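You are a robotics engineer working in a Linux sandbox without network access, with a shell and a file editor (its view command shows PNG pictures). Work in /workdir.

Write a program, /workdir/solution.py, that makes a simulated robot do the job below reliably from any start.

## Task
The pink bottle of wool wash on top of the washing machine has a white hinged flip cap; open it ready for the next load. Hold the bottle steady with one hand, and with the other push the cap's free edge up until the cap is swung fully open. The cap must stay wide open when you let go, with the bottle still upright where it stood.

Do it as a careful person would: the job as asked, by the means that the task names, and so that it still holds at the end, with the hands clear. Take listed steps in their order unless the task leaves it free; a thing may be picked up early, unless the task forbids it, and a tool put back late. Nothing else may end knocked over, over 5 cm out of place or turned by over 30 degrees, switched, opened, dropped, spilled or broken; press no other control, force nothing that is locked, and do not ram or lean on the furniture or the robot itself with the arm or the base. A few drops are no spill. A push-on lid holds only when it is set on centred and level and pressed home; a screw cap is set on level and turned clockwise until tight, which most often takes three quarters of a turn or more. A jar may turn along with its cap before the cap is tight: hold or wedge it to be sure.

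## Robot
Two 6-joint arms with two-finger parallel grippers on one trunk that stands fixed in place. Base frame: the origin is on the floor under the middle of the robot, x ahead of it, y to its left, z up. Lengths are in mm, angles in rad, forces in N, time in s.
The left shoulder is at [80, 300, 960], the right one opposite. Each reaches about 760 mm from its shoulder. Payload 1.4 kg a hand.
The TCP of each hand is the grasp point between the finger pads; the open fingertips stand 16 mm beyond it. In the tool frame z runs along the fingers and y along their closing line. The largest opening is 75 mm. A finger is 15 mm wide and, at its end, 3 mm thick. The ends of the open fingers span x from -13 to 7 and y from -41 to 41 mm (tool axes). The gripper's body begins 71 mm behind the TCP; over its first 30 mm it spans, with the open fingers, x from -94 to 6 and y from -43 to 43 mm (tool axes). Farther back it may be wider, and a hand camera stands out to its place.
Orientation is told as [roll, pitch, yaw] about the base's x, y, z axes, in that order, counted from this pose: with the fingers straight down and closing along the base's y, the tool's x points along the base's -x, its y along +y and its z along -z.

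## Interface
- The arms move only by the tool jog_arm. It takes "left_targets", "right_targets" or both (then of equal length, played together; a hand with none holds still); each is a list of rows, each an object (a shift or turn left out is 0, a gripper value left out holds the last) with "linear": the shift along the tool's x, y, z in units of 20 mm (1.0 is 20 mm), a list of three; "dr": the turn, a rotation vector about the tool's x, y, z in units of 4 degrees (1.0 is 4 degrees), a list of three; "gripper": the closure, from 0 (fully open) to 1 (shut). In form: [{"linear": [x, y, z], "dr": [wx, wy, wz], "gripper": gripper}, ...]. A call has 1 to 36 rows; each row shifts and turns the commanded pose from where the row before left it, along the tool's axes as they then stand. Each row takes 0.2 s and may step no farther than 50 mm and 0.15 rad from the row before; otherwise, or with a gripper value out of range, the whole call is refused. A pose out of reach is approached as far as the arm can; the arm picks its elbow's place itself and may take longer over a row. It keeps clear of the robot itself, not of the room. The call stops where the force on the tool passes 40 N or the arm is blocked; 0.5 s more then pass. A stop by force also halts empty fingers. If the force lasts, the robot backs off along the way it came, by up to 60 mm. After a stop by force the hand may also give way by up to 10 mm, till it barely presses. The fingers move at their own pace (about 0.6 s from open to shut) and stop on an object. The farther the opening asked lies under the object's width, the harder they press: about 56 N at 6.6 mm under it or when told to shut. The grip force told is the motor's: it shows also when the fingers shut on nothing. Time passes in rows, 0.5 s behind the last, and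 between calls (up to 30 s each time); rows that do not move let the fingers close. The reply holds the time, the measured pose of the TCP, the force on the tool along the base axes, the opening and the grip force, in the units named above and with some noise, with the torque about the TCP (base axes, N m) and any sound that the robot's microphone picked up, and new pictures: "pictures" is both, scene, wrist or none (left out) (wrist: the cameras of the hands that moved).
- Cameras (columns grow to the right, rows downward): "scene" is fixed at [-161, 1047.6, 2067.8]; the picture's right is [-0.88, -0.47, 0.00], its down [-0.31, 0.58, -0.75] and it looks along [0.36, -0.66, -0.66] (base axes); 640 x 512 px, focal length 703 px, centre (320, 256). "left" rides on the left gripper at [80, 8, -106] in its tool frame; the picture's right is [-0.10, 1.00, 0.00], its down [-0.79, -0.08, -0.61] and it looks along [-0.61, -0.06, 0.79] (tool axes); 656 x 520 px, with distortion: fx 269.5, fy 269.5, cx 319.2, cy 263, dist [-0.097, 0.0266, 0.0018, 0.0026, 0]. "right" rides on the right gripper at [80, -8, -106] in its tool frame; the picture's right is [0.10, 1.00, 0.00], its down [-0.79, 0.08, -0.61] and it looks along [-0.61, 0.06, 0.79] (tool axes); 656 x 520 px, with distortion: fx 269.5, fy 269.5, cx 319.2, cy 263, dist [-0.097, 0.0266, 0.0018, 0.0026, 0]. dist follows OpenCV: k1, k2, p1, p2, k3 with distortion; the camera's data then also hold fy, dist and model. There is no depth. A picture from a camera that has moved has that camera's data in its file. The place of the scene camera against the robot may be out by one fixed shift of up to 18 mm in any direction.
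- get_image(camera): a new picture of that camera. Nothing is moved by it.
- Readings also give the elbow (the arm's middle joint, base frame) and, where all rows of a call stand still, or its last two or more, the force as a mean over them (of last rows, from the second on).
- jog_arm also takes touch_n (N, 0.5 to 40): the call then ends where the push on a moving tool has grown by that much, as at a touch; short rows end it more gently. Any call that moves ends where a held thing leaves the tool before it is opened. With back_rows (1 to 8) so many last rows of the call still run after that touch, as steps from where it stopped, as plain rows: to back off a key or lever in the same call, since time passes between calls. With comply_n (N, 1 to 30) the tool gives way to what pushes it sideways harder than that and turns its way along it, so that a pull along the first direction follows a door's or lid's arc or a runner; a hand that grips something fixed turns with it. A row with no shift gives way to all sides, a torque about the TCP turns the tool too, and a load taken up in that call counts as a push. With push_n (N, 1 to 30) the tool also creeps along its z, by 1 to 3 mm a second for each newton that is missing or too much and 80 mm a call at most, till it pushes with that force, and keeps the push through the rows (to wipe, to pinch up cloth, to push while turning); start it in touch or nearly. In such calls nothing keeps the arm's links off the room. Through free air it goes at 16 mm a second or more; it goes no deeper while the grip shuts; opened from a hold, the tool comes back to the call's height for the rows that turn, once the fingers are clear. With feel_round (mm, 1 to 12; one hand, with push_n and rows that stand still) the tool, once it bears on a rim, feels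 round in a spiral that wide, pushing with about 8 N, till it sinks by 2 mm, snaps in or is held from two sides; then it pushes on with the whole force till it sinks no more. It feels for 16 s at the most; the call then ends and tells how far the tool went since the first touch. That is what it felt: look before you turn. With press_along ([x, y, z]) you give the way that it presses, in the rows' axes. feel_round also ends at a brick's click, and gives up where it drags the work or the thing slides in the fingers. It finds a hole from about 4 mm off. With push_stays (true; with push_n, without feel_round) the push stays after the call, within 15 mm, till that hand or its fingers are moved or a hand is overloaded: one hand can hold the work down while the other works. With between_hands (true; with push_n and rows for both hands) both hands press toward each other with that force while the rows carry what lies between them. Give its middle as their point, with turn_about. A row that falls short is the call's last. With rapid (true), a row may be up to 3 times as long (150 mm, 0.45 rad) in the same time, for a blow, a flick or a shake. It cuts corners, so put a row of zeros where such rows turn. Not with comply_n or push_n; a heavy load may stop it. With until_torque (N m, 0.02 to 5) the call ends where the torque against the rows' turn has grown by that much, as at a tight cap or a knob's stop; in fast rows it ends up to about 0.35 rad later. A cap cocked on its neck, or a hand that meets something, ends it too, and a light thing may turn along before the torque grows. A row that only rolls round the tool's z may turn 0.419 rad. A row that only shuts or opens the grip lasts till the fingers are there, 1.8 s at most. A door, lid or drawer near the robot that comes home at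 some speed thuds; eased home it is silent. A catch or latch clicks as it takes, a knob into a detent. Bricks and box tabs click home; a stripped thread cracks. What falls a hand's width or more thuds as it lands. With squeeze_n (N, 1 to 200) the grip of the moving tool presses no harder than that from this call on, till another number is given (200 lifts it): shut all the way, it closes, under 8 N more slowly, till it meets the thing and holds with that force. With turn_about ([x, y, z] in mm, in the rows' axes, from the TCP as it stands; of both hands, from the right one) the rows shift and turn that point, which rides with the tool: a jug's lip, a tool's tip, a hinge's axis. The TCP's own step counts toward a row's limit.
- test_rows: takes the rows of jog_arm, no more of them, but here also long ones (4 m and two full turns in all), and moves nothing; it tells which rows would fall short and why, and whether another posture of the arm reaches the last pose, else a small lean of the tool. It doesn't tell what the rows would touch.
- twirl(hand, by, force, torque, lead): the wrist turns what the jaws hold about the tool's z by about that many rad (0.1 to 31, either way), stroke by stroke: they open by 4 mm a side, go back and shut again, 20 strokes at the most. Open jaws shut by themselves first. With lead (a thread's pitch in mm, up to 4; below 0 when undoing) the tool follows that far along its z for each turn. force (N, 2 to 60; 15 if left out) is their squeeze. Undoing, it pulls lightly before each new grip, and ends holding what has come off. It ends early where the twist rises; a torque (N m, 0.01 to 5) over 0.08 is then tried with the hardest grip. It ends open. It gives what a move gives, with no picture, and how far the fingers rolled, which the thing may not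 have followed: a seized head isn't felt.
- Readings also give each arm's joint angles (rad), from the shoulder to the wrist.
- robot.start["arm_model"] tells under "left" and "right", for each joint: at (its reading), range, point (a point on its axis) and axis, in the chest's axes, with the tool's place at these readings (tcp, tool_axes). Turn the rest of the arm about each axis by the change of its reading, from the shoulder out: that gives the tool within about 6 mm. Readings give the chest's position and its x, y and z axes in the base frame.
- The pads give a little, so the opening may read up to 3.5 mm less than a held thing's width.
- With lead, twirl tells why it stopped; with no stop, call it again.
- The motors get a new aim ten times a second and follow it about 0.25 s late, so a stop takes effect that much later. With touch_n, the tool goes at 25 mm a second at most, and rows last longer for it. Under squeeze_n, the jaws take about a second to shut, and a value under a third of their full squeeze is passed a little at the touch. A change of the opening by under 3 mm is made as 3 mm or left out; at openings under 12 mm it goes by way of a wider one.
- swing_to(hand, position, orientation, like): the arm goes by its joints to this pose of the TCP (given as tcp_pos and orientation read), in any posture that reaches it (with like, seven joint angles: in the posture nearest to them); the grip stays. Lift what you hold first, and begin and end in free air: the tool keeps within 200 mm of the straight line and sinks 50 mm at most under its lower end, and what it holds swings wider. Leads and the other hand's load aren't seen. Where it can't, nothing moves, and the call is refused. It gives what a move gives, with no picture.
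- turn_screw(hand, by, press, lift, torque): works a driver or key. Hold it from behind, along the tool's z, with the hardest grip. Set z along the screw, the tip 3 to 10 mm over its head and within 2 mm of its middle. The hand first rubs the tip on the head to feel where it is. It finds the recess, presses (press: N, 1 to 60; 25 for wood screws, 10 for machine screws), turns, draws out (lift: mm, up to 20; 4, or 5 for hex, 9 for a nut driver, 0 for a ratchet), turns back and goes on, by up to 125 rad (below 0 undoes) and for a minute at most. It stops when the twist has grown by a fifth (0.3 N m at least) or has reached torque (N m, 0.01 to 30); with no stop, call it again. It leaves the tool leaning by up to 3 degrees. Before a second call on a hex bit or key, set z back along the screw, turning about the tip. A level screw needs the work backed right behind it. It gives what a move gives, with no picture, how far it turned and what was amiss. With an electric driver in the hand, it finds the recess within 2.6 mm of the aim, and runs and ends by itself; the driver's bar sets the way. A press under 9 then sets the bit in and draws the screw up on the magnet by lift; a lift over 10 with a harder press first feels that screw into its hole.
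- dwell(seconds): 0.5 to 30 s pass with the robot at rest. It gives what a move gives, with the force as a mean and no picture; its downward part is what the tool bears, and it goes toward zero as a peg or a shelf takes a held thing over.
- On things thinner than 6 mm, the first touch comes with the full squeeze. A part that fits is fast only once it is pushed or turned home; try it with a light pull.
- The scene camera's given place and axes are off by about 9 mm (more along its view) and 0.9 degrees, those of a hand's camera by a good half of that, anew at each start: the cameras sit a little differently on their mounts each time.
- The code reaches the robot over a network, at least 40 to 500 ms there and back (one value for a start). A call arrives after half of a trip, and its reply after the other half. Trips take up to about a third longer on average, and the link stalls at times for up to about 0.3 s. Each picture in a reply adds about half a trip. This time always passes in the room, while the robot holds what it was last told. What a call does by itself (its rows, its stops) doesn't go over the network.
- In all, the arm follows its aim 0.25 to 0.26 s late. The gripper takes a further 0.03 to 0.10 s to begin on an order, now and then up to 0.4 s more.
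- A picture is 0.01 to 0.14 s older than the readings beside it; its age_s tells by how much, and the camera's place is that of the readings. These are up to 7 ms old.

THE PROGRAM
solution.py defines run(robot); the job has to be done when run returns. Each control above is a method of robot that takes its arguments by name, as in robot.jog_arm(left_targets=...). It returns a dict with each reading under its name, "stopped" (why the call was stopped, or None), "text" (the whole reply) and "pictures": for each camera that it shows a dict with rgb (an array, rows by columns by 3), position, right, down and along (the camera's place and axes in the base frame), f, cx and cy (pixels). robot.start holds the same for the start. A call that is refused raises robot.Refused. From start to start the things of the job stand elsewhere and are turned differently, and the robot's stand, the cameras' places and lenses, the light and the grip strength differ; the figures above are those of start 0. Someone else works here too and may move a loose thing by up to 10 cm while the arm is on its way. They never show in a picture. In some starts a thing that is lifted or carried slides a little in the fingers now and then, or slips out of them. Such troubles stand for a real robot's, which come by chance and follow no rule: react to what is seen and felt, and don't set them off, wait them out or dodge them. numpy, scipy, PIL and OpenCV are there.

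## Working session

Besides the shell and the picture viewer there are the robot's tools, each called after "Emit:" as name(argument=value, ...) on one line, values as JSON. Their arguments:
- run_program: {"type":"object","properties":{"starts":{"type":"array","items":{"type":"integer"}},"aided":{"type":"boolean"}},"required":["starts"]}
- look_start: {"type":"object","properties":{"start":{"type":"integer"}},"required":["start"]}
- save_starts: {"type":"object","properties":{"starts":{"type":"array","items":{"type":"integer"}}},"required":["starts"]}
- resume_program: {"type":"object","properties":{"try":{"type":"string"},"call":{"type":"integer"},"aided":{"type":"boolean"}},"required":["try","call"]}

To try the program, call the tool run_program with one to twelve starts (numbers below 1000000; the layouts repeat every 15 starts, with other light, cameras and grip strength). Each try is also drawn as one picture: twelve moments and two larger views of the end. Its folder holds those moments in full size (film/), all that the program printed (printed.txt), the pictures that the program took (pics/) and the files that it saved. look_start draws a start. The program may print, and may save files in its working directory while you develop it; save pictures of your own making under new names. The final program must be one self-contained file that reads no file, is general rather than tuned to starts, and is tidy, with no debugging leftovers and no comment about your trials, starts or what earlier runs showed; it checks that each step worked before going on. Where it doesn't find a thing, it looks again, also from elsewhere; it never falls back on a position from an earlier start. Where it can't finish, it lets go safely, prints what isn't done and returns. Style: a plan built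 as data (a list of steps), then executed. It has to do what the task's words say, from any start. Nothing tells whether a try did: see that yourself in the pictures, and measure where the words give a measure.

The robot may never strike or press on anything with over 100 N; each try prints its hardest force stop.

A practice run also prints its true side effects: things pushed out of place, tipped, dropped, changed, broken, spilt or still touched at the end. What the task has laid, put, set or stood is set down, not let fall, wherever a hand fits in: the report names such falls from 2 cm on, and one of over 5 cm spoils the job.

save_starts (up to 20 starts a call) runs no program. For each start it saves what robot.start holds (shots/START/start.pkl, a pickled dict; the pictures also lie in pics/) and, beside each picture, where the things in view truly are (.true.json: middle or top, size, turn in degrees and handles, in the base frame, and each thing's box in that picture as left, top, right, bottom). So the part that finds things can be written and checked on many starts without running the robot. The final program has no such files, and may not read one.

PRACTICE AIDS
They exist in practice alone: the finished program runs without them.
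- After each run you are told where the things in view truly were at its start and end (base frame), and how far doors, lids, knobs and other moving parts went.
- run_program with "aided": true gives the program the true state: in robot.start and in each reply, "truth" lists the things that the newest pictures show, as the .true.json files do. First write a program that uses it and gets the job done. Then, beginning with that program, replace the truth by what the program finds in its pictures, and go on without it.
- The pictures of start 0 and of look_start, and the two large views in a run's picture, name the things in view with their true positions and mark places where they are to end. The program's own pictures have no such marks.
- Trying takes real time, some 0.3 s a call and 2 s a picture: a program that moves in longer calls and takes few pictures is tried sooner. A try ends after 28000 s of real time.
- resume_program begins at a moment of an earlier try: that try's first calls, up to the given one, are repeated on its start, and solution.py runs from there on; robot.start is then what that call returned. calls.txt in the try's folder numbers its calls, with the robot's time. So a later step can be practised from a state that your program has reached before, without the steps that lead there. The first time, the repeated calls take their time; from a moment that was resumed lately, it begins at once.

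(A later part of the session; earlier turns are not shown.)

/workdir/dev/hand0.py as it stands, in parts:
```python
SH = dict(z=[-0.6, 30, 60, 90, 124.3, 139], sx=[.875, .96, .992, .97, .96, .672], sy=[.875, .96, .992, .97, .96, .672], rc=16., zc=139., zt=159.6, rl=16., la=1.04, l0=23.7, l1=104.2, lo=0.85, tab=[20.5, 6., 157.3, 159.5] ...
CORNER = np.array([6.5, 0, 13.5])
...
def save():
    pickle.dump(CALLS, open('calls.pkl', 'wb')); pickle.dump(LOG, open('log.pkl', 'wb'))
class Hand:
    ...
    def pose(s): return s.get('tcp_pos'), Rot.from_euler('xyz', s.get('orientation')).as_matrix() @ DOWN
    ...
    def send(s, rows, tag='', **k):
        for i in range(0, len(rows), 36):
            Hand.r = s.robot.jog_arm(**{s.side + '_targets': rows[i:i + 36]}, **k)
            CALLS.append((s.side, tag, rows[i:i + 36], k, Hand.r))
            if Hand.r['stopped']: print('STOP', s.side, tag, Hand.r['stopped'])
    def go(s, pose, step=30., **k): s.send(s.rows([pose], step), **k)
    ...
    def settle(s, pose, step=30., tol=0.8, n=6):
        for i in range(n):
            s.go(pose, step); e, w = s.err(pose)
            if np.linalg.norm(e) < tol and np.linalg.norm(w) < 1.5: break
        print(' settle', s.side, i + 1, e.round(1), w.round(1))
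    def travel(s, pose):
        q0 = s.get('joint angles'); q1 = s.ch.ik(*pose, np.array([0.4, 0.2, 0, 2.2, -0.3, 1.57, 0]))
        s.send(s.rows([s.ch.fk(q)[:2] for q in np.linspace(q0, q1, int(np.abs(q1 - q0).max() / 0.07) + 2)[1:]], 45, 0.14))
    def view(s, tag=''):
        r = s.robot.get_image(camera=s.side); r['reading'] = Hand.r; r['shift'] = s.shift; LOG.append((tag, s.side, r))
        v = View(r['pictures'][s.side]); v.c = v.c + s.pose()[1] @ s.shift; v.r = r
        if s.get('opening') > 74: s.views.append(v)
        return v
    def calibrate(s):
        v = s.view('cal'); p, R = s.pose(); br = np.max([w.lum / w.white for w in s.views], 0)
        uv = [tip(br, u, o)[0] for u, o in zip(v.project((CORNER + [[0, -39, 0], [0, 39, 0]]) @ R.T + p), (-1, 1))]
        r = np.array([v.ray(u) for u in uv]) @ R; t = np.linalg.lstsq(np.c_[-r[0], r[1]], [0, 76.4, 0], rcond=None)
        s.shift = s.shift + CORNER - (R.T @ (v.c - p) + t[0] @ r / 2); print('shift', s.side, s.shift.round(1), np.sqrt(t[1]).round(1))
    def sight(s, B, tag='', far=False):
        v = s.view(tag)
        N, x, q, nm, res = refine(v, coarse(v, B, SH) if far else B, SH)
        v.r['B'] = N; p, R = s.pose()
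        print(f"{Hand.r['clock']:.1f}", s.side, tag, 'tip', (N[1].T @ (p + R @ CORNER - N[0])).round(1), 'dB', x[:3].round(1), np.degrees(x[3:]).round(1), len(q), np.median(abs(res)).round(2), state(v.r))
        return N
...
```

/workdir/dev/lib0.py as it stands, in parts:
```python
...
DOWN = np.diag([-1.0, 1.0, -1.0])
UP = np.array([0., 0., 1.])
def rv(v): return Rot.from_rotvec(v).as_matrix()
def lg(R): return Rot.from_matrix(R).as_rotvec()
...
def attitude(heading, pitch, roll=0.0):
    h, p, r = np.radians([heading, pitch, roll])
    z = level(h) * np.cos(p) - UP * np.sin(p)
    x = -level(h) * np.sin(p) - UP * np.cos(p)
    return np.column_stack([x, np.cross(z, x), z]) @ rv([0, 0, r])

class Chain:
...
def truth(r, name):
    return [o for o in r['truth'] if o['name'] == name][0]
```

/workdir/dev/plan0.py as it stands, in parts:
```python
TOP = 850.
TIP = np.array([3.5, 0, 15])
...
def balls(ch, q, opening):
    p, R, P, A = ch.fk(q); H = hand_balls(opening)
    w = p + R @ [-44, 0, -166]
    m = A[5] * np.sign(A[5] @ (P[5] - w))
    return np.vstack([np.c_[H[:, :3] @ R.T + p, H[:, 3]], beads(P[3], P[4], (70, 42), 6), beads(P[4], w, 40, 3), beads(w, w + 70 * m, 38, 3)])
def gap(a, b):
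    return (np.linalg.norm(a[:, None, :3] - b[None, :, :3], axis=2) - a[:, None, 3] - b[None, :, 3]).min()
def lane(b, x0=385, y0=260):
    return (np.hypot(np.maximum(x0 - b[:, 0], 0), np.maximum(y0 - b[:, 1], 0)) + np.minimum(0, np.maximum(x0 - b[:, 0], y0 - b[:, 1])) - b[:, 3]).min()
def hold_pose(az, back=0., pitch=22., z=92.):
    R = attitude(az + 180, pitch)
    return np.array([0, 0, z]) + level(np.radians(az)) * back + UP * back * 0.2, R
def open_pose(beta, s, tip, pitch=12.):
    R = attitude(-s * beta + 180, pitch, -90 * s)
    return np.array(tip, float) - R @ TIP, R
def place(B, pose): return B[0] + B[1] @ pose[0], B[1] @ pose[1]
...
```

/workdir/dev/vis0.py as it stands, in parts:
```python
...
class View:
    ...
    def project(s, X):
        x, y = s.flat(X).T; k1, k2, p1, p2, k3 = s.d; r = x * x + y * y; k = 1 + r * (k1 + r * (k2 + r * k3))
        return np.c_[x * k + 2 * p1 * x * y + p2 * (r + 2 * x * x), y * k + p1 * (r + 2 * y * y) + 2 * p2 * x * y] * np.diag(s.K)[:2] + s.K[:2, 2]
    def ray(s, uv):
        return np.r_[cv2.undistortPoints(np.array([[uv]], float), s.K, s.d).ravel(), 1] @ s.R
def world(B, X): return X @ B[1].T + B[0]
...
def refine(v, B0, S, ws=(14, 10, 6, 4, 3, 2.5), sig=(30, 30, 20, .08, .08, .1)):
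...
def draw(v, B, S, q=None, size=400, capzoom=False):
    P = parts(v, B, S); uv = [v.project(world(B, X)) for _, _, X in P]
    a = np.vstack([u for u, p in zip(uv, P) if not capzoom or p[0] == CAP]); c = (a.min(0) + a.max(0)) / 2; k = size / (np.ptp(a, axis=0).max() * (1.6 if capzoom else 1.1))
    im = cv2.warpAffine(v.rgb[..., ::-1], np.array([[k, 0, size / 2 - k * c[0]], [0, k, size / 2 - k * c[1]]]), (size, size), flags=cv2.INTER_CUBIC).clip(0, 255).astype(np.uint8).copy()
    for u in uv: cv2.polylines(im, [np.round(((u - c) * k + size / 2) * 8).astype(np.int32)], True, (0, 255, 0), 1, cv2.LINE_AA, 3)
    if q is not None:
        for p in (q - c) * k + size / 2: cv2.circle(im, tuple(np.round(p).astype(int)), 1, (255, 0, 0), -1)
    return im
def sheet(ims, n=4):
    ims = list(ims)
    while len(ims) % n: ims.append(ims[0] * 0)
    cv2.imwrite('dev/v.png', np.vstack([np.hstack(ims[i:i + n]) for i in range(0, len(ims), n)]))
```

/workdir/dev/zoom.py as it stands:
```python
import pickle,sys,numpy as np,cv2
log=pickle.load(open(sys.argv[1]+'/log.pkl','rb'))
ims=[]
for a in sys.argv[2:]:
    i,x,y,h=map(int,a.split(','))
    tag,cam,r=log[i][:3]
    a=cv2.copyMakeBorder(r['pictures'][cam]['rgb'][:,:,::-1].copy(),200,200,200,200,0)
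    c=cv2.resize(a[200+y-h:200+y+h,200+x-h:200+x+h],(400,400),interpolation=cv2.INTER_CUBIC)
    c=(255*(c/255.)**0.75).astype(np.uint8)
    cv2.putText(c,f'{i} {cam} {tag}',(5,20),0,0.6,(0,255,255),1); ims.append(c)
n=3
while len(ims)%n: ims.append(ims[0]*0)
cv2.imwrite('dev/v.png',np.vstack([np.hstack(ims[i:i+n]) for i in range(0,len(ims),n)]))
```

Emit:
run_program(starts=[7], aided=true)

```text
start 7: the program ran to its end; ended at 67 s after 76 calls; force stops 0; side effects: wool wash is still touched; picture: runs/007_start7/film.png
truly, at the start (base frame, mm): wool wash bottle middle [491.0, -84.0, 927.0], turned -180.0 degrees; wool wash flip cap middle [491.0, -84.0, 1007.0], turned to -0.0 degrees (shut 0.0, open 130.0); detergent tablet middle [430.0, -270.0, 858.0], turned 80.0 degrees; detergent tablet middle [510.0, -260.0, 858.0], turned 105.0 degrees; tumble dryer start button middle [324.0, 345.0, 760.0], slid to -0.0 (shut 0.0, open 2.0); washing machine start button middle [344.0, -295.0, 760.0], slid to -0.0 (shut 0.0, open 2.0); washing machine power button middle [344.0, -190.0, 760.0], slid to -0.0 (shut 0.0, open 2.0); tumble dryer power button middle [324.0, 450.0, 760.0], slid to -0.0 (shut 0.0, open 2.0); washing machine soap drawer middle [427.0, 146.0, 770.0], slid to 0.0 (shut 0.0, open 200.0); laundry token middle [620.0, -270.0, 852.0], turned 120.0 degrees; washing machine program dial middle [336.0, -35.0, 776.0], turned to 0.0 degrees (shut 0.0, open 315.0); tumble dryer program dial middle [316.0, 605.0, 776.0], turned to 0.0 degrees (shut 0.0, open 315.0); token tin lid middle [748.0, -250.0, 888.0], turned to -0.0 degrees (shut 0.0, open 100.0); token tin middle [750.0, -250.0, 867.0], turned -95.0 degrees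; laundry basket middle [580.0, 600.0, 985.0], turned -90.0 degrees
truly, at the end (base frame, mm): wool wash bottle middle [501.0, -98.0, 929.0], turned 179.0 degrees; wool wash flip cap middle [500.0, -112.0, 1008.0], turned to -0.0 degrees (shut 0.0, open 130.0); detergent tablet middle [510.0, -260.0, 858.0], turned 105.0 degrees; detergent tablet middle [430.0, -270.0, 858.0], turned 80.0 degrees; laundry token middle [620.0, -270.0, 852.0], turned 120.0 degrees; washing machine power button middle [344.0, -190.0, 760.0], slid to -0.0 (shut 0.0, open 2.0); token tin lid middle [748.0, -250.0, 888.0], turned to -0.0 degrees (shut 0.0, open 100.0); token tin middle [750.0, -250.0, 867.0], turned -95.0 degrees; washing machine soap drawer middle [427.0, 146.0, 770.0], slid to 0.0 (shut 0.0, open 200.0); washing machine start button middle [344.0, -295.0, 760.0], slid to -0.0 (shut 0.0, open 2.0); wool dryer ball middle [820.0, 95.0, 882.0], turned 90.0 degrees; wool dryer ball middle [820.0, 180.0, 882.0], turned 90.0 degrees
truly, parts that move: wool wash flip cap turns from 0 (shut) to 130 (open) degrees: -0 at the start, -0 to -0 on the way, -0 at the end; tumble dryer start button slides from 0 (shut) to 2 (open) mm: -0 at the start, -0 to -0 on the way, -0 at the end; washing machine start button slides from 0 (shut) to 2 (open) mm: -0 at the start, -0 to -0 on the way, -0 at the end; washing machine power button slides from 0 (shut) to 2 (open) mm: -0 at the start, -0 to -0 on the way, -0 at the end; tumble dryer power button slides from 0 (shut) to 2 (open) mm: -0 at the start, -0 to -0 on the way, -0 at the end; washing machine soap drawer slides from 0 (shut) to 200 (open) mm: 0 at the start, 0 to 0 on the way, 0 at the end; washing machine program dial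 turns from 0 (shut) to 315 (open) degrees: 0 at the start, 0 to 0 on the way, 0 at the end; tumble dryer program dial turns from 0 (shut) to 315 (open) degrees: 0 at the start, 0 to 0 on the way, 0 at the end
0.3 0.1 3.4] 222 0.31 ([493.0, -89.0, 927.0], 179.0, 0, 'CAP', -0.0)
47.3 left in tip [ 24.5   0.2 147.8] dB [ 3.1 -4.1  0.1] [ 0.8 -0.5 -4.8] 205 0.29 ([497.0, -92.0, 927.0], 178.0, 1, 'CAP', -0.0)
48.4 left in tip [ 23.5  -1.8 147.4] dB [ 3.1 -5.3  0.6] [ 2.5 -0.3  3. ] 230 0.29 ([500.0, -96.0, 928.0], 177.0, 4, 'CAP', -0.0)
49.4 left in tip [ 2.450e+01 -1.000e-01  1.477e+02] dB [ 3.1 -5.4  0.4] [ 3.5 -0.3 -3.3] 230 0.34 ([504.0, -100.0, 929.0], 177.0, 7, 'CAP', -0.0)
49.4 right touch tip [  1.5 -10.4 101.9] dB [ 11.8 -13.5  -1.5] [14.2 -5.2 40.7] 100 0.69 ([504.0, -100.0, 929.0], 177.0, 7, 'CAP', -0.0)
[-5.8   8.57 -0.3 ] [ 0.17 -5.33  5.77] []
51.3 left up tip [2.430e+01 1.000e-01 1.473e+02] dB [ 0.3 -0.1  1. ] [ 0.1 -0.  -0.3] 237 0.33 ([504.0, -100.0, 929.0], 177.0, 7, 'CAP', -0.0)
[-5.71  9.29 -1.75] [ 0.39 -5.57  5.51] []
53.0 left up tip [ 24.3   0.3 147.5] dB [ 0.3 -0.5  0.3] [ 0.1 -0.1 -0.1] 237 0.29 ([505.0, -100.0, 929.0], 177.0, 8, 'CAP', -0.0)
[-5.06  9.38 -1.47] [ 0.31 -4.93  5.94] []
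54.6 left up tip [ 24.3   0.3 147.4] dB [ 0.4 -0.4  0.5] [ 0.3 -0.1  0. ] 228 0.29 ([505.0, -101.0, 929.0], 177.0, 8, 'CAP', -0.0)
[-4.37  9.01 -3.24] [ 0.43 -5.14  5.47] []
56.1 left up tip [ 24.1   0.4 148.7] dB [ 0.1 -0.4  0.4] [ 0.3 -0.2 -0.4] 229 0.33 ([505.0, -101.0, 929.0], 177.0, 8, 'CAP', -0.0)
[-2.22  7.02 -3.92] [ 0.61 -5.19  5.29] []
57.7 left up tip [ 24.5   0.5 151.2] dB [ 0.7 -0.9  0.3] [ 0.4 -0.2  0.9] 240 0.32 ([506.0, -101.0, 929.0], 177.0, 9, 'CAP', -0.0)
[-2.79  6.56 -4.88] [ 0.18 -5.83  5.19] []
59.3 left up tip [ 23.6   0.9 164.5] dB [ 1.1 -1.4 -0.1] [ 1.5 -0.5  2.3] 242 0.36 ([506.0, -102.0, 929.0], 178.0, 10, 'CAP', -0.0)
[ 0.04  4.76 -5.5 ] [ 0.35 -5.35  4.56] []
60.9 left up tip [ 21.5  -2.  181.3] dB [-1.4  1.7  0.1] [-0.7  0.   1.2] 261 0.39 ([505.0, -101.0, 929.0], 178.0, 10, 'CAP', -0.0)
[ 0.34  5.36 -4.91] [ 0.67 -5.8   5.02] []
62.5 left up tip [ 21.7  -3.4 191.5] dB [-1.6  1.4  0.2] [-0.2  0.3  1. ] 255 0.35 ([503.0, -99.0, 929.0], 179.0, 10, 'CAP', -0.0)
[-0.56  6.3  -7.18] [ 0.54 -5.9   4.58] []
64.1 left up tip [ 21.5  -3.4 192. ] dB [-0.1 -0.1  0.5] [-0.   0.  -0.2] 249 0.33 ([503.0, -99.0, 929.0], 179.0, 10, 'CAP', -0.0)
[ 0.62  5.26 -8.07] [-0.6  -5.58  4.69] []
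66.2 left up tip [ 21.3  -3.9 194.2] dB [-1.5  1.1  0.6] [0.2 0.5 0.8] 265 0.32 ([501.0, -98.0, 929.0], 179.0, 10, 'CAP', -0.0)
66.2 right end tip [  9.3  -3.7 101.3] dB [ 10.8 -14.2  -1.4] [11.1 -1.  -2.8] 176 0.32 ([501.0, -98.0, 929.0], 179.0, 10, 'CAP', -0.0)
```

```bash
cd /workdir; head -23 runs/007_start7/printed.txt | cut -c1-140; python3 dev/zoom.py runs/007_start7 10,325,225,45 10,325,225,200 15,325,225,45 16,325,290,120 21,325,225,45 22,325,225,45
```

```text
shift left [-7.9 -4.5  4.3] [0.4]
shift right [-3.7  3.1  1.3] [0.6]
11.9 right pre tip [-51.   15.6 136.3] dB [1.7 0.3 1. ] [1.  2.7 0.9] 213 0.24 ([491.0, -84.0, 927.0], -180.0, 0, 'CAP', -0.0)
 settle right 6 [ 1.2 -0.5  0.8] [-0.  -0.2 -0.1]
17.0 right pre2 tip [-44.   13.8 104.7] dB [0.9 2.5 1.4] [-0.8  0.4 -4.2] 236 0.37 ([491.0, -84.0, 927.0], -180.0, 0, 'CAP', -0.0)
 settle right 2 [-0.   0.  -0.6] [ 0.1  0.4 -0.1]
19.5 right at tip [ 8.7 -3.1 94.9] dB [1.5 2.1 2.4] [-1.7  1.3  2. ] 249 0.39 ([491.0, -84.0, 927.0], -180.0, 0, 'CAP', -0.0)
 settle right 6 [1.9 0.8 4.5] [ 0.2 -0.8 -0. ]
grip 56.3 28.0 [-0.1  0.2 -1. ]
26.2 right held tip [10.5 -3.4 99.3] dB [-1.9 -0.2 -7.5] [ 1.  -0.7 -3.9] 178 0.36 ([488.0, -83.0, 927.0], -179.0, 0, 'CAP', -0.0)
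press [489.3 -79.8 958.3] [0.3 0.1 3.3] [0.04 0.06 0.09]
press [489.5 -79.3 957.7] [ 2.1 -0.4  6.1] [-0.06  0.25  0.13]
28.0 right pressed tip [ 10.6  -2.9 101.4] dB [-0.5  0.5 -4. ] [ 0.5 -0.  -4.5] 178 0.38 ([489.0, -83.0, 927.0], -179.0, 0, 'CAP', -0.0)
36.2 left pre tip [ 70.9  -7.8 158.1] dB [-2.5 -5.5 -1. ] [ 0.3 -1.4  4.1] 193 0.3 ([489.0, -83.0, 927.0], -179.0, 0, 'CAP', -0.0)
 settle left 4 [-0.5  0.3 -0.5] [ 0.2  0.1 -0.1]
39.9 left near tip [ 37.3  -0.7 148.1] dB [-0.5  1.2  0.8] [-0.1  0.1 -3. ] 204 0.37 ([489.0, -83.0, 927.0], -179.0, 0, 'CAP', -0.0)
43.2 left near tip [ 24.2  -2.1 147.1] dB [-0.6 -0.7  0.1] [-0.2  0.2  2.7] 222 0.27 ([489.0, -83.0, 927.0], -179.0, 0, 'CAP', -0.0)
44.2 left in tip [ 24.7  -1.2 147.3] dB [ 0.7 -0.8  0.1] [ 0.2 -0.2 -1.5] 200 0.37 ([489.0, -84.0, 927.0], -180.0, 0, 'CAP', -0.0)
45.2 left in tip [ 24.5   0.2 147.6] dB [ 1.1 -1.8  0.2] [-0.  -0.  -3.3] 211 0.35 ([491.0, -85.0, 927.0], 180.0, 0, 'CAP', -0.0)
46.3 left in tip [ 24.   -1.8 147.4] dB [ 2.2 -4.2  0.4] [0.3 0.1 3.4] 222 0.31 ([493.0, -89.0, 927.0], 179.0, 0, 'CAP', -0.0)
47.3 left in tip [ 24.5   0.2 147.8] dB [ 3.1 -4.1  0.1] [ 0.8 -0.5 -4.8] 205 0.29 ([497.0, -92.0, 927.0], 178.0, 1, 'CAP', -0.0)
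48.4 left in tip [ 23.5  -1.8 147.4] dB [ 3.1 -5.3  0.6] [ 2.5 -0.3  3. ] 230 0.29 ([500.0, -96.0, 928.0], 177.0, 4, 'CAP', -0.0)
49.4 left in tip [ 2.450e+01 -1.000e-01  1.477e+02] dB [ 3.1 -5.4  0.4] [ 3.5 -0.3 -3.3] 230 0.34 ([504.0, -100.0, 929.0], 177.0, 7, 'CAP', 
```

View /workdir/dev/v.png

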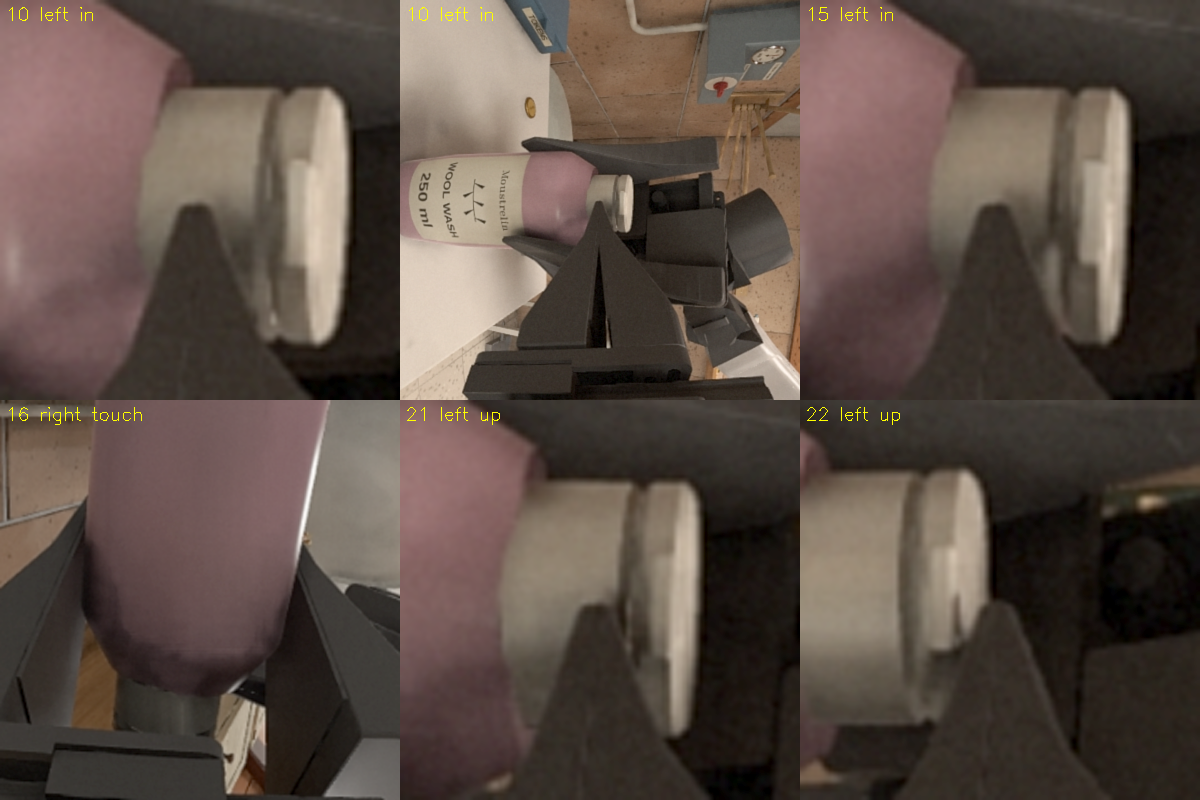

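```bash
cd /workdir; cat > dev/t_gap.py <<'E'
exec(open('dev/lib0.py').read()); exec(open('dev/plan0.py').read())
np.set_printoptions(suppress=True,linewidth=200)
s=pickle.load(open('shots/7/start.pkl','rb')); C=pickle.load(open('runs/007_start7/calls.pkl','rb'))
ch={k:Chain(s['arm_model'][k],np.array(s['chest position'])) for k in ('left','right')}
for sd,tag,rows,k,r in C[-19:]:
    a=balls(ch['left'],np.array(r['left_joint angles']),0); b=balls(ch['right'],np.array(r['right_joint angles']),56)
    print(tag,round(gap(a,b)),round(lane(a,385,310)),r['left_tcp_pos'],np.delete(r['left_joint angles'],2),r['right_tcp_pos'],np.degrees(lg(Rot.from_euler('xyz',r['right_orientation']).as_matrix()@DOWN@attitude(70,14).T)).round(1))
E
python3 dev/t_gap.py; ls runs/007_start7/film; cp runs/007_start7/film/11* dev/v.png
```

```text
 7 155 [483.5, -51.3, 1001.7] [ 0.661  0.36   2.128 -0.703  1.216 -1.665] [489.8, -80.2, 957.6] [-1.9  5.1 -1.7]
 5 156 [484.1, -52.8, 1000.3] [ 0.665  0.365  2.121 -0.696  1.222 -1.667] [489.8, -80.2, 957.6] [-1.9  5.1 -1.7]
 0 159 [481.4, -57.9, 1000.3] [ 0.679  0.368  2.117 -0.696  1.23  -1.667] [489.8, -80.3, 957.6] [-1.8  5.1 -1.8]
in -1 164 [481.2, -59.0, 1000.6] [ 0.7    0.367  2.115 -0.698  1.297 -1.656] [490.7, -80.5, 957.5] [-1.8  5.1 -2. ]
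in -2 164 [482.3, -60.9, 1001.0] [ 0.702  0.375  2.108 -0.702  1.297 -1.656] [491.6, -81.1, 957.7] [-1.9  5.1 -2.4]
in -2 158 [485.7, -65.1, 1001.5] [ 0.679  0.393  2.079 -0.689  1.213 -1.662] [494.0, -83.9, 957.6] [-1.9  5.  -3.1]
in -3 162 [488.1, -69.8, 1002.2] [ 0.7    0.403  2.058 -0.679  1.274 -1.66 ] [497.0, -87.6, 957.8] [-2.   4.7 -3.9]
in -5 158 [492.2, -77.6, 1003.5] [ 0.686  0.426  2.011 -0.639  1.208 -1.691] [500.2, -92.0, 958.0] [-2.1  4.4 -4.8]
in -10 163 [494.2, -85.5, 1005.7] [ 0.716  0.431  1.96  -0.564  1.278 -1.717] [503.9, -96.2, 957.9] [-2.5  4.1 -5.8]
up -10 164 [494.3, -85.9, 1006.2] [ 0.717  0.431  1.957 -0.56   1.283 -1.717] [504.1, -96.4, 957.9] [-2.5  4.1 -5.8]
up -10 164 [494.3, -86.5, 1006.8] [ 0.717  0.431  1.955 -0.557  1.283 -1.717] [504.2, -96.6, 958.0] [-2.5  4.1 -5.9]
up -10 164 [494.6, -87.1, 1007.2] [ 0.719  0.431  1.948 -0.548  1.285 -1.721] [504.3, -96.8, 958.0] [-2.5  4.1 -5.9]
up -11 164 [494.5, -88.1, 1009.0] [ 0.721  0.429  1.946 -0.548  1.286 -1.724] [504.6, -97.1, 958.0] [-2.5  4.1 -6. ]
up -11 164 [494.5, -89.3, 1011.8] [ 0.721  0.429  1.943 -0.553  1.281 -1.726] [504.8, -97.7, 957.9] [-2.4  3.9 -6. ]
up -8 165 [493.4, -95.0, 1024.3] [ 0.723  0.429  1.934 -0.585  1.26  -1.735] [505.8, -98.4, 957.8] [-2.7  3.8 -6.2]
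up -13 165 [493.7, -97.3, 1039.9] [ 0.724  0.421  1.929 -0.616  1.257 -1.738] [504.4, -97.3, 957.8] [-2.6  3.7 -5.8]
up -11 165 [493.4, -97.0, 1049.9] [ 0.724  0.408  1.925 -0.623  1.258 -1.749] [502.5, -95.9, 957.9] [-2.4  4.  -5.3]
up -11 165 [493.3, -97.3, 1050.8] [ 0.724  0.408  1.925 -0.623  1.257 -1.751] [502.4, -95.9, 957.9] [-2.4  4.  -5.1]
up -10 166 [492.9, -97.1, 1053.5] [ 0.724  0.405  1.925 -0.625  1.251 -1.758] [500.5, -95.3, 957.9] [-2.1  4.6 -4.8]
00_0s.png
01_5s.png
02_12s.png
03_17s.png
04_22s.png
05_27s.png
06_42s.png
07_47s.png
08_53s.png
09_59s.png
10_66s.png
11_67s.png
```

View /workdir/dev/v.png

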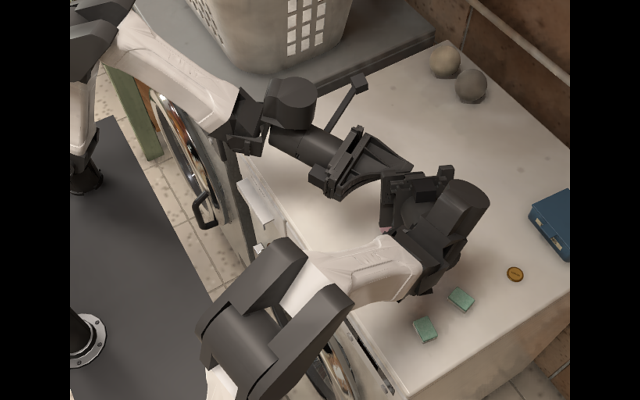

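```bash
cd /workdir; cat > dev/t_o.py <<'E'
exec(open('dev/lib0.py').read()); exec(open('dev/vis0.py').read()); exec(open('dev/hand0.py').read())
np.set_printoptions(suppress=True,linewidth=200)
LG=pickle.load(open('runs/007_start7/log.pkl','rb'))
ims=[]
for i,z in ((10,0),(10,1),(21,1),(22,1),(23,0),(25,0)):
    tag,cam,r=LG[i]; v=View(r['pictures'][cam]); R=Rot.from_euler('xyz',r['reading'][cam+'_orientation']).as_matrix()@DOWN; v.c=v.c+R@r['shift']; p=np.array(r['reading'][cam+'_tcp_pos'])
    B,x,q,nm,res=refine(v,r['B'],SH)
    print(i,np.linalg.norm(world(B,np.array([0,0,148.]))-v.c),np.linalg.norm(p+R@CORNER-v.c),v.project((p+R@CORNER)[None]),(B[1].T@(v.c-B[0])).round(1),np.degrees(np.arcsin((B[1].T@R)[2])).round(1))
    ims.append(draw(v,B,SH,q,capzoom=z) if i<23 else cv2.resize((255*(v.rgb[60:460,120:520,::-1]/255)**.6).astype(np.uint8),(400,400)))
sheet(ims,3)
E
python3 dev/t_o.py
```

```text
10 156.387785240262 132.31380645683348 [[323.67187883 225.50169862]] [153.8   1.7 176.2] [  0.1  77.6 -12.4]
10 156.387785240262 132.31380645683348 [[323.67187883 225.50169862]] [153.8   1.7 176.2] [  0.1  77.6 -12.4]
21 156.78434919185133 132.0548503768104 [[324.29544417 225.16385194]] [155.3   6.5 168.6] [-2.5 81.4 -8.2]
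22 157.6511347146282 132.25781950578204 [[323.35778397 225.71538358]] [155.3   0.1 174.9] [-2.3 85.  -4.5]
23 159.02888533637983 132.39343669462764 [[324.4939348  225.42562111]] [153.6  -4.8 188.8] [-0.8 87.6 -2.3]
25 162.07733587781453 132.46249290981655 [[323.95679744 225.35271347]] [153.7  -7.1 198.8] [ 0.7 88.8 -1. ]
```

View /workdir/dev/v.png

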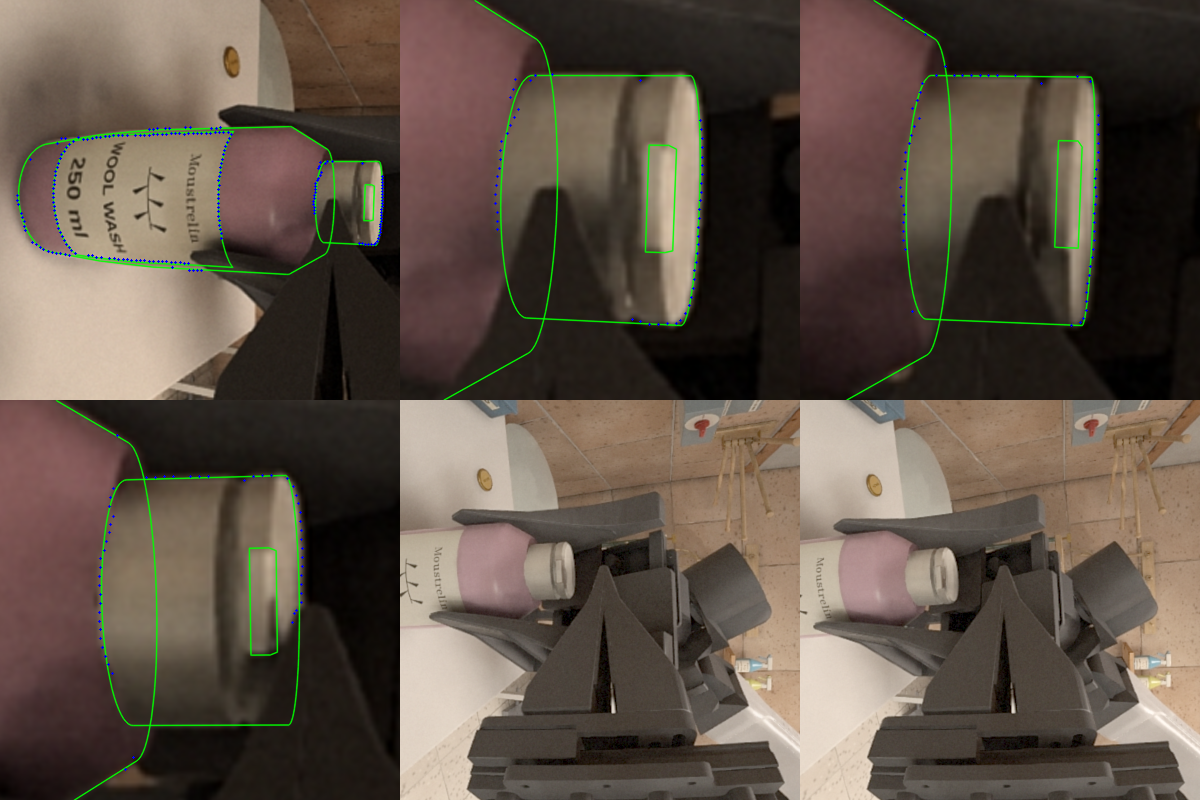

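```bash
cd /workdir; cat > dev/e4.py <<'E'
def run(robot):
    try: job(robot)
    finally: save()
def job(robot):
    np.set_printoptions(suppress=True)
    L, R = Hand(robot, 'left'), Hand(robot, 'right')
    t = truth(robot.start, 'wool wash bottle'); B = (np.r_[t['centre'][:2], TOP], rv(UP * np.radians(t['yaw'] - 90)))
    H, O, az, beta, s = R, L, 90, 30, 1
    for h, g in ((L, 1), (R, -1)):
        h.go((np.array([290, g * 250, 1000.]), DOWN))
        h.travel((np.array([330, g * 170, 1060.]), attitude(-g * 20, 75)))
        h.calibrate()
    p, Rr = place(B, hold_pose(az, 55, 25, 175)); H.travel((p + B[1][:, 0] * 15, Rr))
    BH = H.sight(B, 'pre', True)
    O.send([{'gripper': 1.0}])
    O.travel(place(B, open_pose(beta, s, [60, 0, 155]))); BO = O.sight(B, 'pre', True)
    def to(t):
        p, Rr = O.pose(); O.go((world(BO, np.array(t, float)) - Rr @ TIP, Rr))
    O.settle(place(BO, open_pose(beta, s, [40, 0, 148])), 12); BO = O.sight(BO, 'near')
    for x in (36, 32): to([x, 0, 148])
    for t in ([29, 0, 148], [26, 0, 148], [24, 0, 148], [22, 0, 148], [20, 0, 148], [18, 0, 148], [16, 0, 148], [14, 0, 150], [14, 0, 153], [14, 0, 156], [14, 0, 159]):
        to(t); O.sight(BO, 'in'); H.view('side')
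E
cat dev/lib0.py dev/plan0.py dev/vis0.py dev/hand0.py dev/e4.py > solution.py
```

```text
(no output)
```

Emit:
run_program(starts=[9], aided=true)

```text
start 9: the program ran to its end; ended at 45 s after 51 calls; force stops 0; side effects: wool wash is still touched; picture: runs/008_start9/film.png
truly, at the start (base frame, mm): wool wash bottle middle [585.0, -73.0, 927.0], turned -116.0 degrees; wool wash flip cap middle [585.0, -73.0, 1007.0], turned to -0.0 degrees (shut 0.0, open 130.0); detergent tablet middle [480.0, -320.0, 858.0], turned 80.0 degrees; washing machine start button middle [394.0, -345.0, 760.0], slid to -0.0 (shut 0.0, open 2.0); washing machine power button middle [394.0, -240.0, 760.0], slid to -0.0 (shut 0.0, open 2.0); tumble dryer start button middle [374.0, 295.0, 760.0], slid to -0.0 (shut 0.0, open 2.0); detergent tablet middle [560.0, -310.0, 858.0], turned 105.0 degrees; tumble dryer power button middle [374.0, 400.0, 760.0], slid to -0.0 (shut 0.0, open 2.0); washing machine program dial middle [386.0, -85.0, 776.0], turned to 0.0 degrees (shut 0.0, open 315.0); laundry token middle [670.0, -320.0, 852.0], turned 120.0 degrees; tumble dryer program dial middle [366.0, 555.0, 776.0], turned to 0.0 degrees (shut 0.0, open 315.0); washing machine soap drawer middle [477.0, 96.0, 770.0], slid to 0.0 (shut 0.0, open 200.0); token tin lid middle [798.0, -300.0, 888.0], turned to -0.0 degrees (shut 0.0, open 100.0); token tin middle [800.0, -300.0, 867.0], turned -95.0 degrees; laundry basket middle [630.0, 550.0, 985.0], turned -90.0 degrees
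truly, at the end (base frame, mm): wool wash bottle middle [588.0, -75.0, 928.0], turned -116.0 degrees; wool wash flip cap middle [592.0, -78.0, 1008.0], turned to -0.0 degrees (shut 0.0, open 130.0); detergent tablet middle [560.0, -310.0, 858.0], turned 105.0 degrees; detergent tablet middle [480.0, -320.0, 858.0], turned 80.0 degrees; washing machine soap drawer middle [477.0, 96.0, 770.0], slid to 0.0 (shut 0.0, open 200.0); laundry token middle [670.0, -320.0, 852.0], turned 120.0 degrees; wool dryer ball middle [870.0, 45.0, 882.0], turned 90.0 degrees; token tin lid middle [798.0, -300.0, 888.0], turned to -0.0 degrees (shut 0.0, open 100.0); token tin middle [800.0, -300.0, 867.0], turned -95.0 degrees; wool dryer ball middle [870.0, 130.0, 882.0], turned 90.0 degrees; washer water valve middle [913.0, -250.0, 1122.0], turned to 90.0 degrees (shut 0.0, open 90.0)
truly, parts that move: wool wash flip cap turns from 0 (shut) to 130 (open) degrees: -0 at the start, -0 to -0 on the way, -0 at the end; washing machine start button slides from 0 (shut) to 2 (open) mm: -0 at the start, -0 to -0 on the way, -0 at the end; washing machine power button slides from 0 (shut) to 2 (open) mm: -0 at the start, -0 to -0 on the way, -0 at the end; tumble dryer start button slides from 0 (shut) to 2 (open) mm: -0 at the start, -0 to -0 on the way, -0 at the end; tumble dryer power button slides from 0 (shut) to 2 (open) mm: -0 at the start, -0 to -0 on the way, -0 at the end; washing machine program dial turns from 0 (shut) to 315 (open) degrees: 0 at the start, 0 to 0 on the way, 0 at the end; tumble dryer program dial turns from 0 (shut) to 315 (open) degrees: 0 at the start, 0 to 0 on the way, 0 at the end; washing machine soap drawer slides from 0 (shut) to 200 (open) mm: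 0 at the start, 0 to 0 on the way, 0 at the end
shift left [ 1.7 -5.1  1.8] [0.]
shift right [3.9 1.8 8. ] [0.8]
11.9 right pre tip [ 14.6  43.3 173.1] dB [2.6 3.1 1.6] [ 3.2  0.4 -2.2] 218 0.28 ([585.0, -73.0, 927.0], -116.0, 0, 'CAP', -0.0)
19.9 left pre tip [ 73.7   7.2 162.4] dB [ 8.5 -2.3 -4. ] [-0.8  2.7  0.2] 257 0.31 ([585.0, -73.0, 927.0], -116.0, 0, 'CAP', -0.0)
 settle left 4 [-0.6 -0.1  0.3] [ 0.  -0.1  0. ]
24.4 left near tip [ 42.6   0.8 146.6] dB [ 0.2 -0.7  1.6] [-0.1 -0.1  0.2] 281 0.35 ([585.0, -73.0, 927.0], -116.0, 0, 'CAP', -0.0)
27.5 left in tip [ 31.5   0.5 149.1] dB [-1.  -1.5  0.4] [-0.1 -0.1 -0.7] 301 0.3 ([585.0, -73.0, 927.0], -116.0, 0, 'CAP', -0.0)
29.2 left in tip [ 28.1  -0.  147.5] dB [-1.2 -1.7  0.7] [ 0.  -0.  -0.1] 305 0.33 ([585.0, -73.0, 927.0], -116.0, 0, 'CAP', -0.0)
30.8 left in tip [ 27.3   0.3 147.3] dB [-0.9 -1.5  0.7] [-0.2 -0.1 -1. ] 312 0.32 ([585.0, -73.0, 927.0], -116.0, 0, 'CAP', -0.0)
32.6 left in tip [ 24.4  -0.9 147.5] dB [-1.5 -2.6  0.9] [-0.  -0.  -0.1] 312 0.36 ([585.0, -73.0, 927.0], -116.0, 0, 'CAP', -0.0)
34.3 left in tip [ 23.5  -0.5 147.9] dB [-0.9 -2.9  1. ] [ 0.2  0.4 -0.9] 313 0.36 ([586.0, -73.0, 927.0], -116.0, 1, 'CAP', -0.0)
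35.9 left in tip [ 23.5  -1.3 147.3] dB [ 0.4 -3.9  1.3] [ 0.7  1.2 -0.2] 327 0.37 ([587.0, -74.0, 927.0], -116.0, 1, 'CAP', -0.0)
37.6 left in tip [ 23.3  -1.2 146.9] dB [ 1.2 -3.7  1.5] [ 0.8  1.4 -1.1] 346 0.36 ([587.0, -74.0, 928.0], -116.0, 2, 'CAP', -0.0)
39.2 left in tip [ 23.1  -2.  146.5] dB [ 2.3 -5.   1.6] [1.4 2.2 0.1] 352 0.38 ([588.0, -75.0, 928.0], -116.0, 3, 'CAP', -0.0)
40.9 left in tip [ 23.2  -3.2 146.7] dB [ 2.2 -5.7  1.8] [ 1.4  2.3 -0.1] 350 0.39 ([588.0, -75.0, 928.0], -116.0, 3, 'CAP', -0.0)
42.6 left in tip [ 22.9  -2.7 147.7] dB [ 2.8 -5.3  2.2] [1.6 2.3 0.3] 349 0.35 ([588.0, -75.0, 928.0], -116.0, 3, 'CAP', -0.0)
44.2 left in tip [ 23.   -2.9 147.3] dB [ 2.7 -5.2  2.6] [1.7 2.2 0.3] 330 0.36 ([588.0, -75.0, 928.0], -116.0, 3, 'CAP', -0.0)
```

```bash
cd /workdir; python3 dev/zoom.py runs/008_start9 12,325,200,50 26,325,200,50 25,325,215,50
```

```text
(no output)
```

View /workdir/dev/v.png

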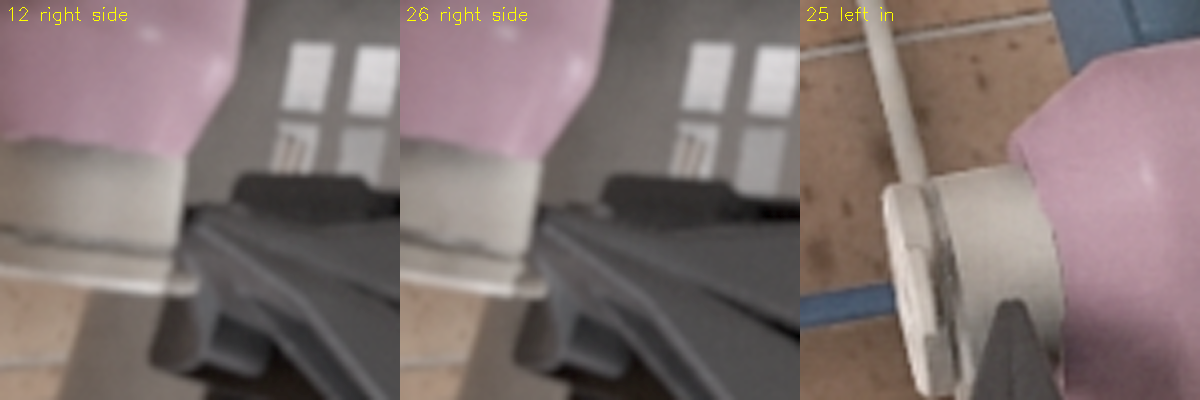

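```bash
cd /workdir; sed -i 's/\[0, 76.4, 0\]/[0, 80.2, 0]/; s/^CORNER = .*/CORNER = np.array([6., 0, 16.])/' dev/hand0.py; head -2 runs/006_start7/printed.txt; cat > dev/t_o.py <<'E'
exec(open('dev/lib0.py').read()); exec(open('dev/vis0.py').read()); exec(open('dev/hand0.py').read())
np.set_printoptions(suppress=True,linewidth=200)
LG=pickle.load(open('runs/006_start7/log.pkl','rb'))
ims=[]
for i in (11,12,13,15,16,17):
    tag,cam,r=LG[i]; v=View(r['pictures'][cam]); R=Rot.from_euler('xyz',r['reading'][cam+'_orientation']).as_matrix()@DOWN; v.c=v.c+R@r['shift']; p=np.array(r['reading'][cam+'_tcp_pos'])
    B,x,q,nm,res=refine(v,r['B'],SH); d=v.ray([323.6,225.4]); T=v.c+d/np.linalg.norm(d)*139
    print(i,np.linalg.norm(world(B,np.array([0,0,148.]))-v.c).round(1),(B[1].T@(T-B[0])).round(1),(B[1].T@(v.c-B[0])).round(1),np.degrees(np.arcsin((B[1].T@R)[2])).round(1),truth(r,'wool wash flip cap')['centre'])
    ims.append(cv2.resize((255*(v.rgb[190:260,290:360,::-1]/255)**.7).astype(np.uint8),(400,400),interpolation=cv2.INTER_CUBIC))
sheet(ims,3)
E
python3 dev/t_o.py
```

```text
shift left [-6.5 -4.4  1.9] [0.4]
shift right [-2.1  3.1 -1.1] [0.6]
11 155.3 [ 17.9   3.2 151.3] [123.4  91.4 171.6] [  0.  -78.1 -11.9] [493.0, -85.0, 1007.0]
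12 153.4 [ 15.    2.8 154.8] [120.5  91.3 173.9] [ -0.6 -78.4 -11.6] [493.0, -85.0, 1007.0]
13 152.5 [ 13.9   2.6 155.9] [119.   91.4 175. ] [ -0.5 -78.4 -11.6] [493.0, -85.0, 1007.0]
15 152.5 [ 13.7   1.7 159.3] [118.8  90.7 178.2] [ -0.6 -78.4 -11.6] [493.0, -85.0, 1007.0]
16 152.3 [ 13.4   1.2 160.7] [118.5  90.2 179.9] [ -0.4 -78.4 -11.6] [493.0, -85.0, 1007.0]
17 152.2 [ 13.2   0.1 164.2] [118.3  88.9 183.4] [ -0.4 -78.4 -11.5] [493.0, -85.0, 1007.0]
```

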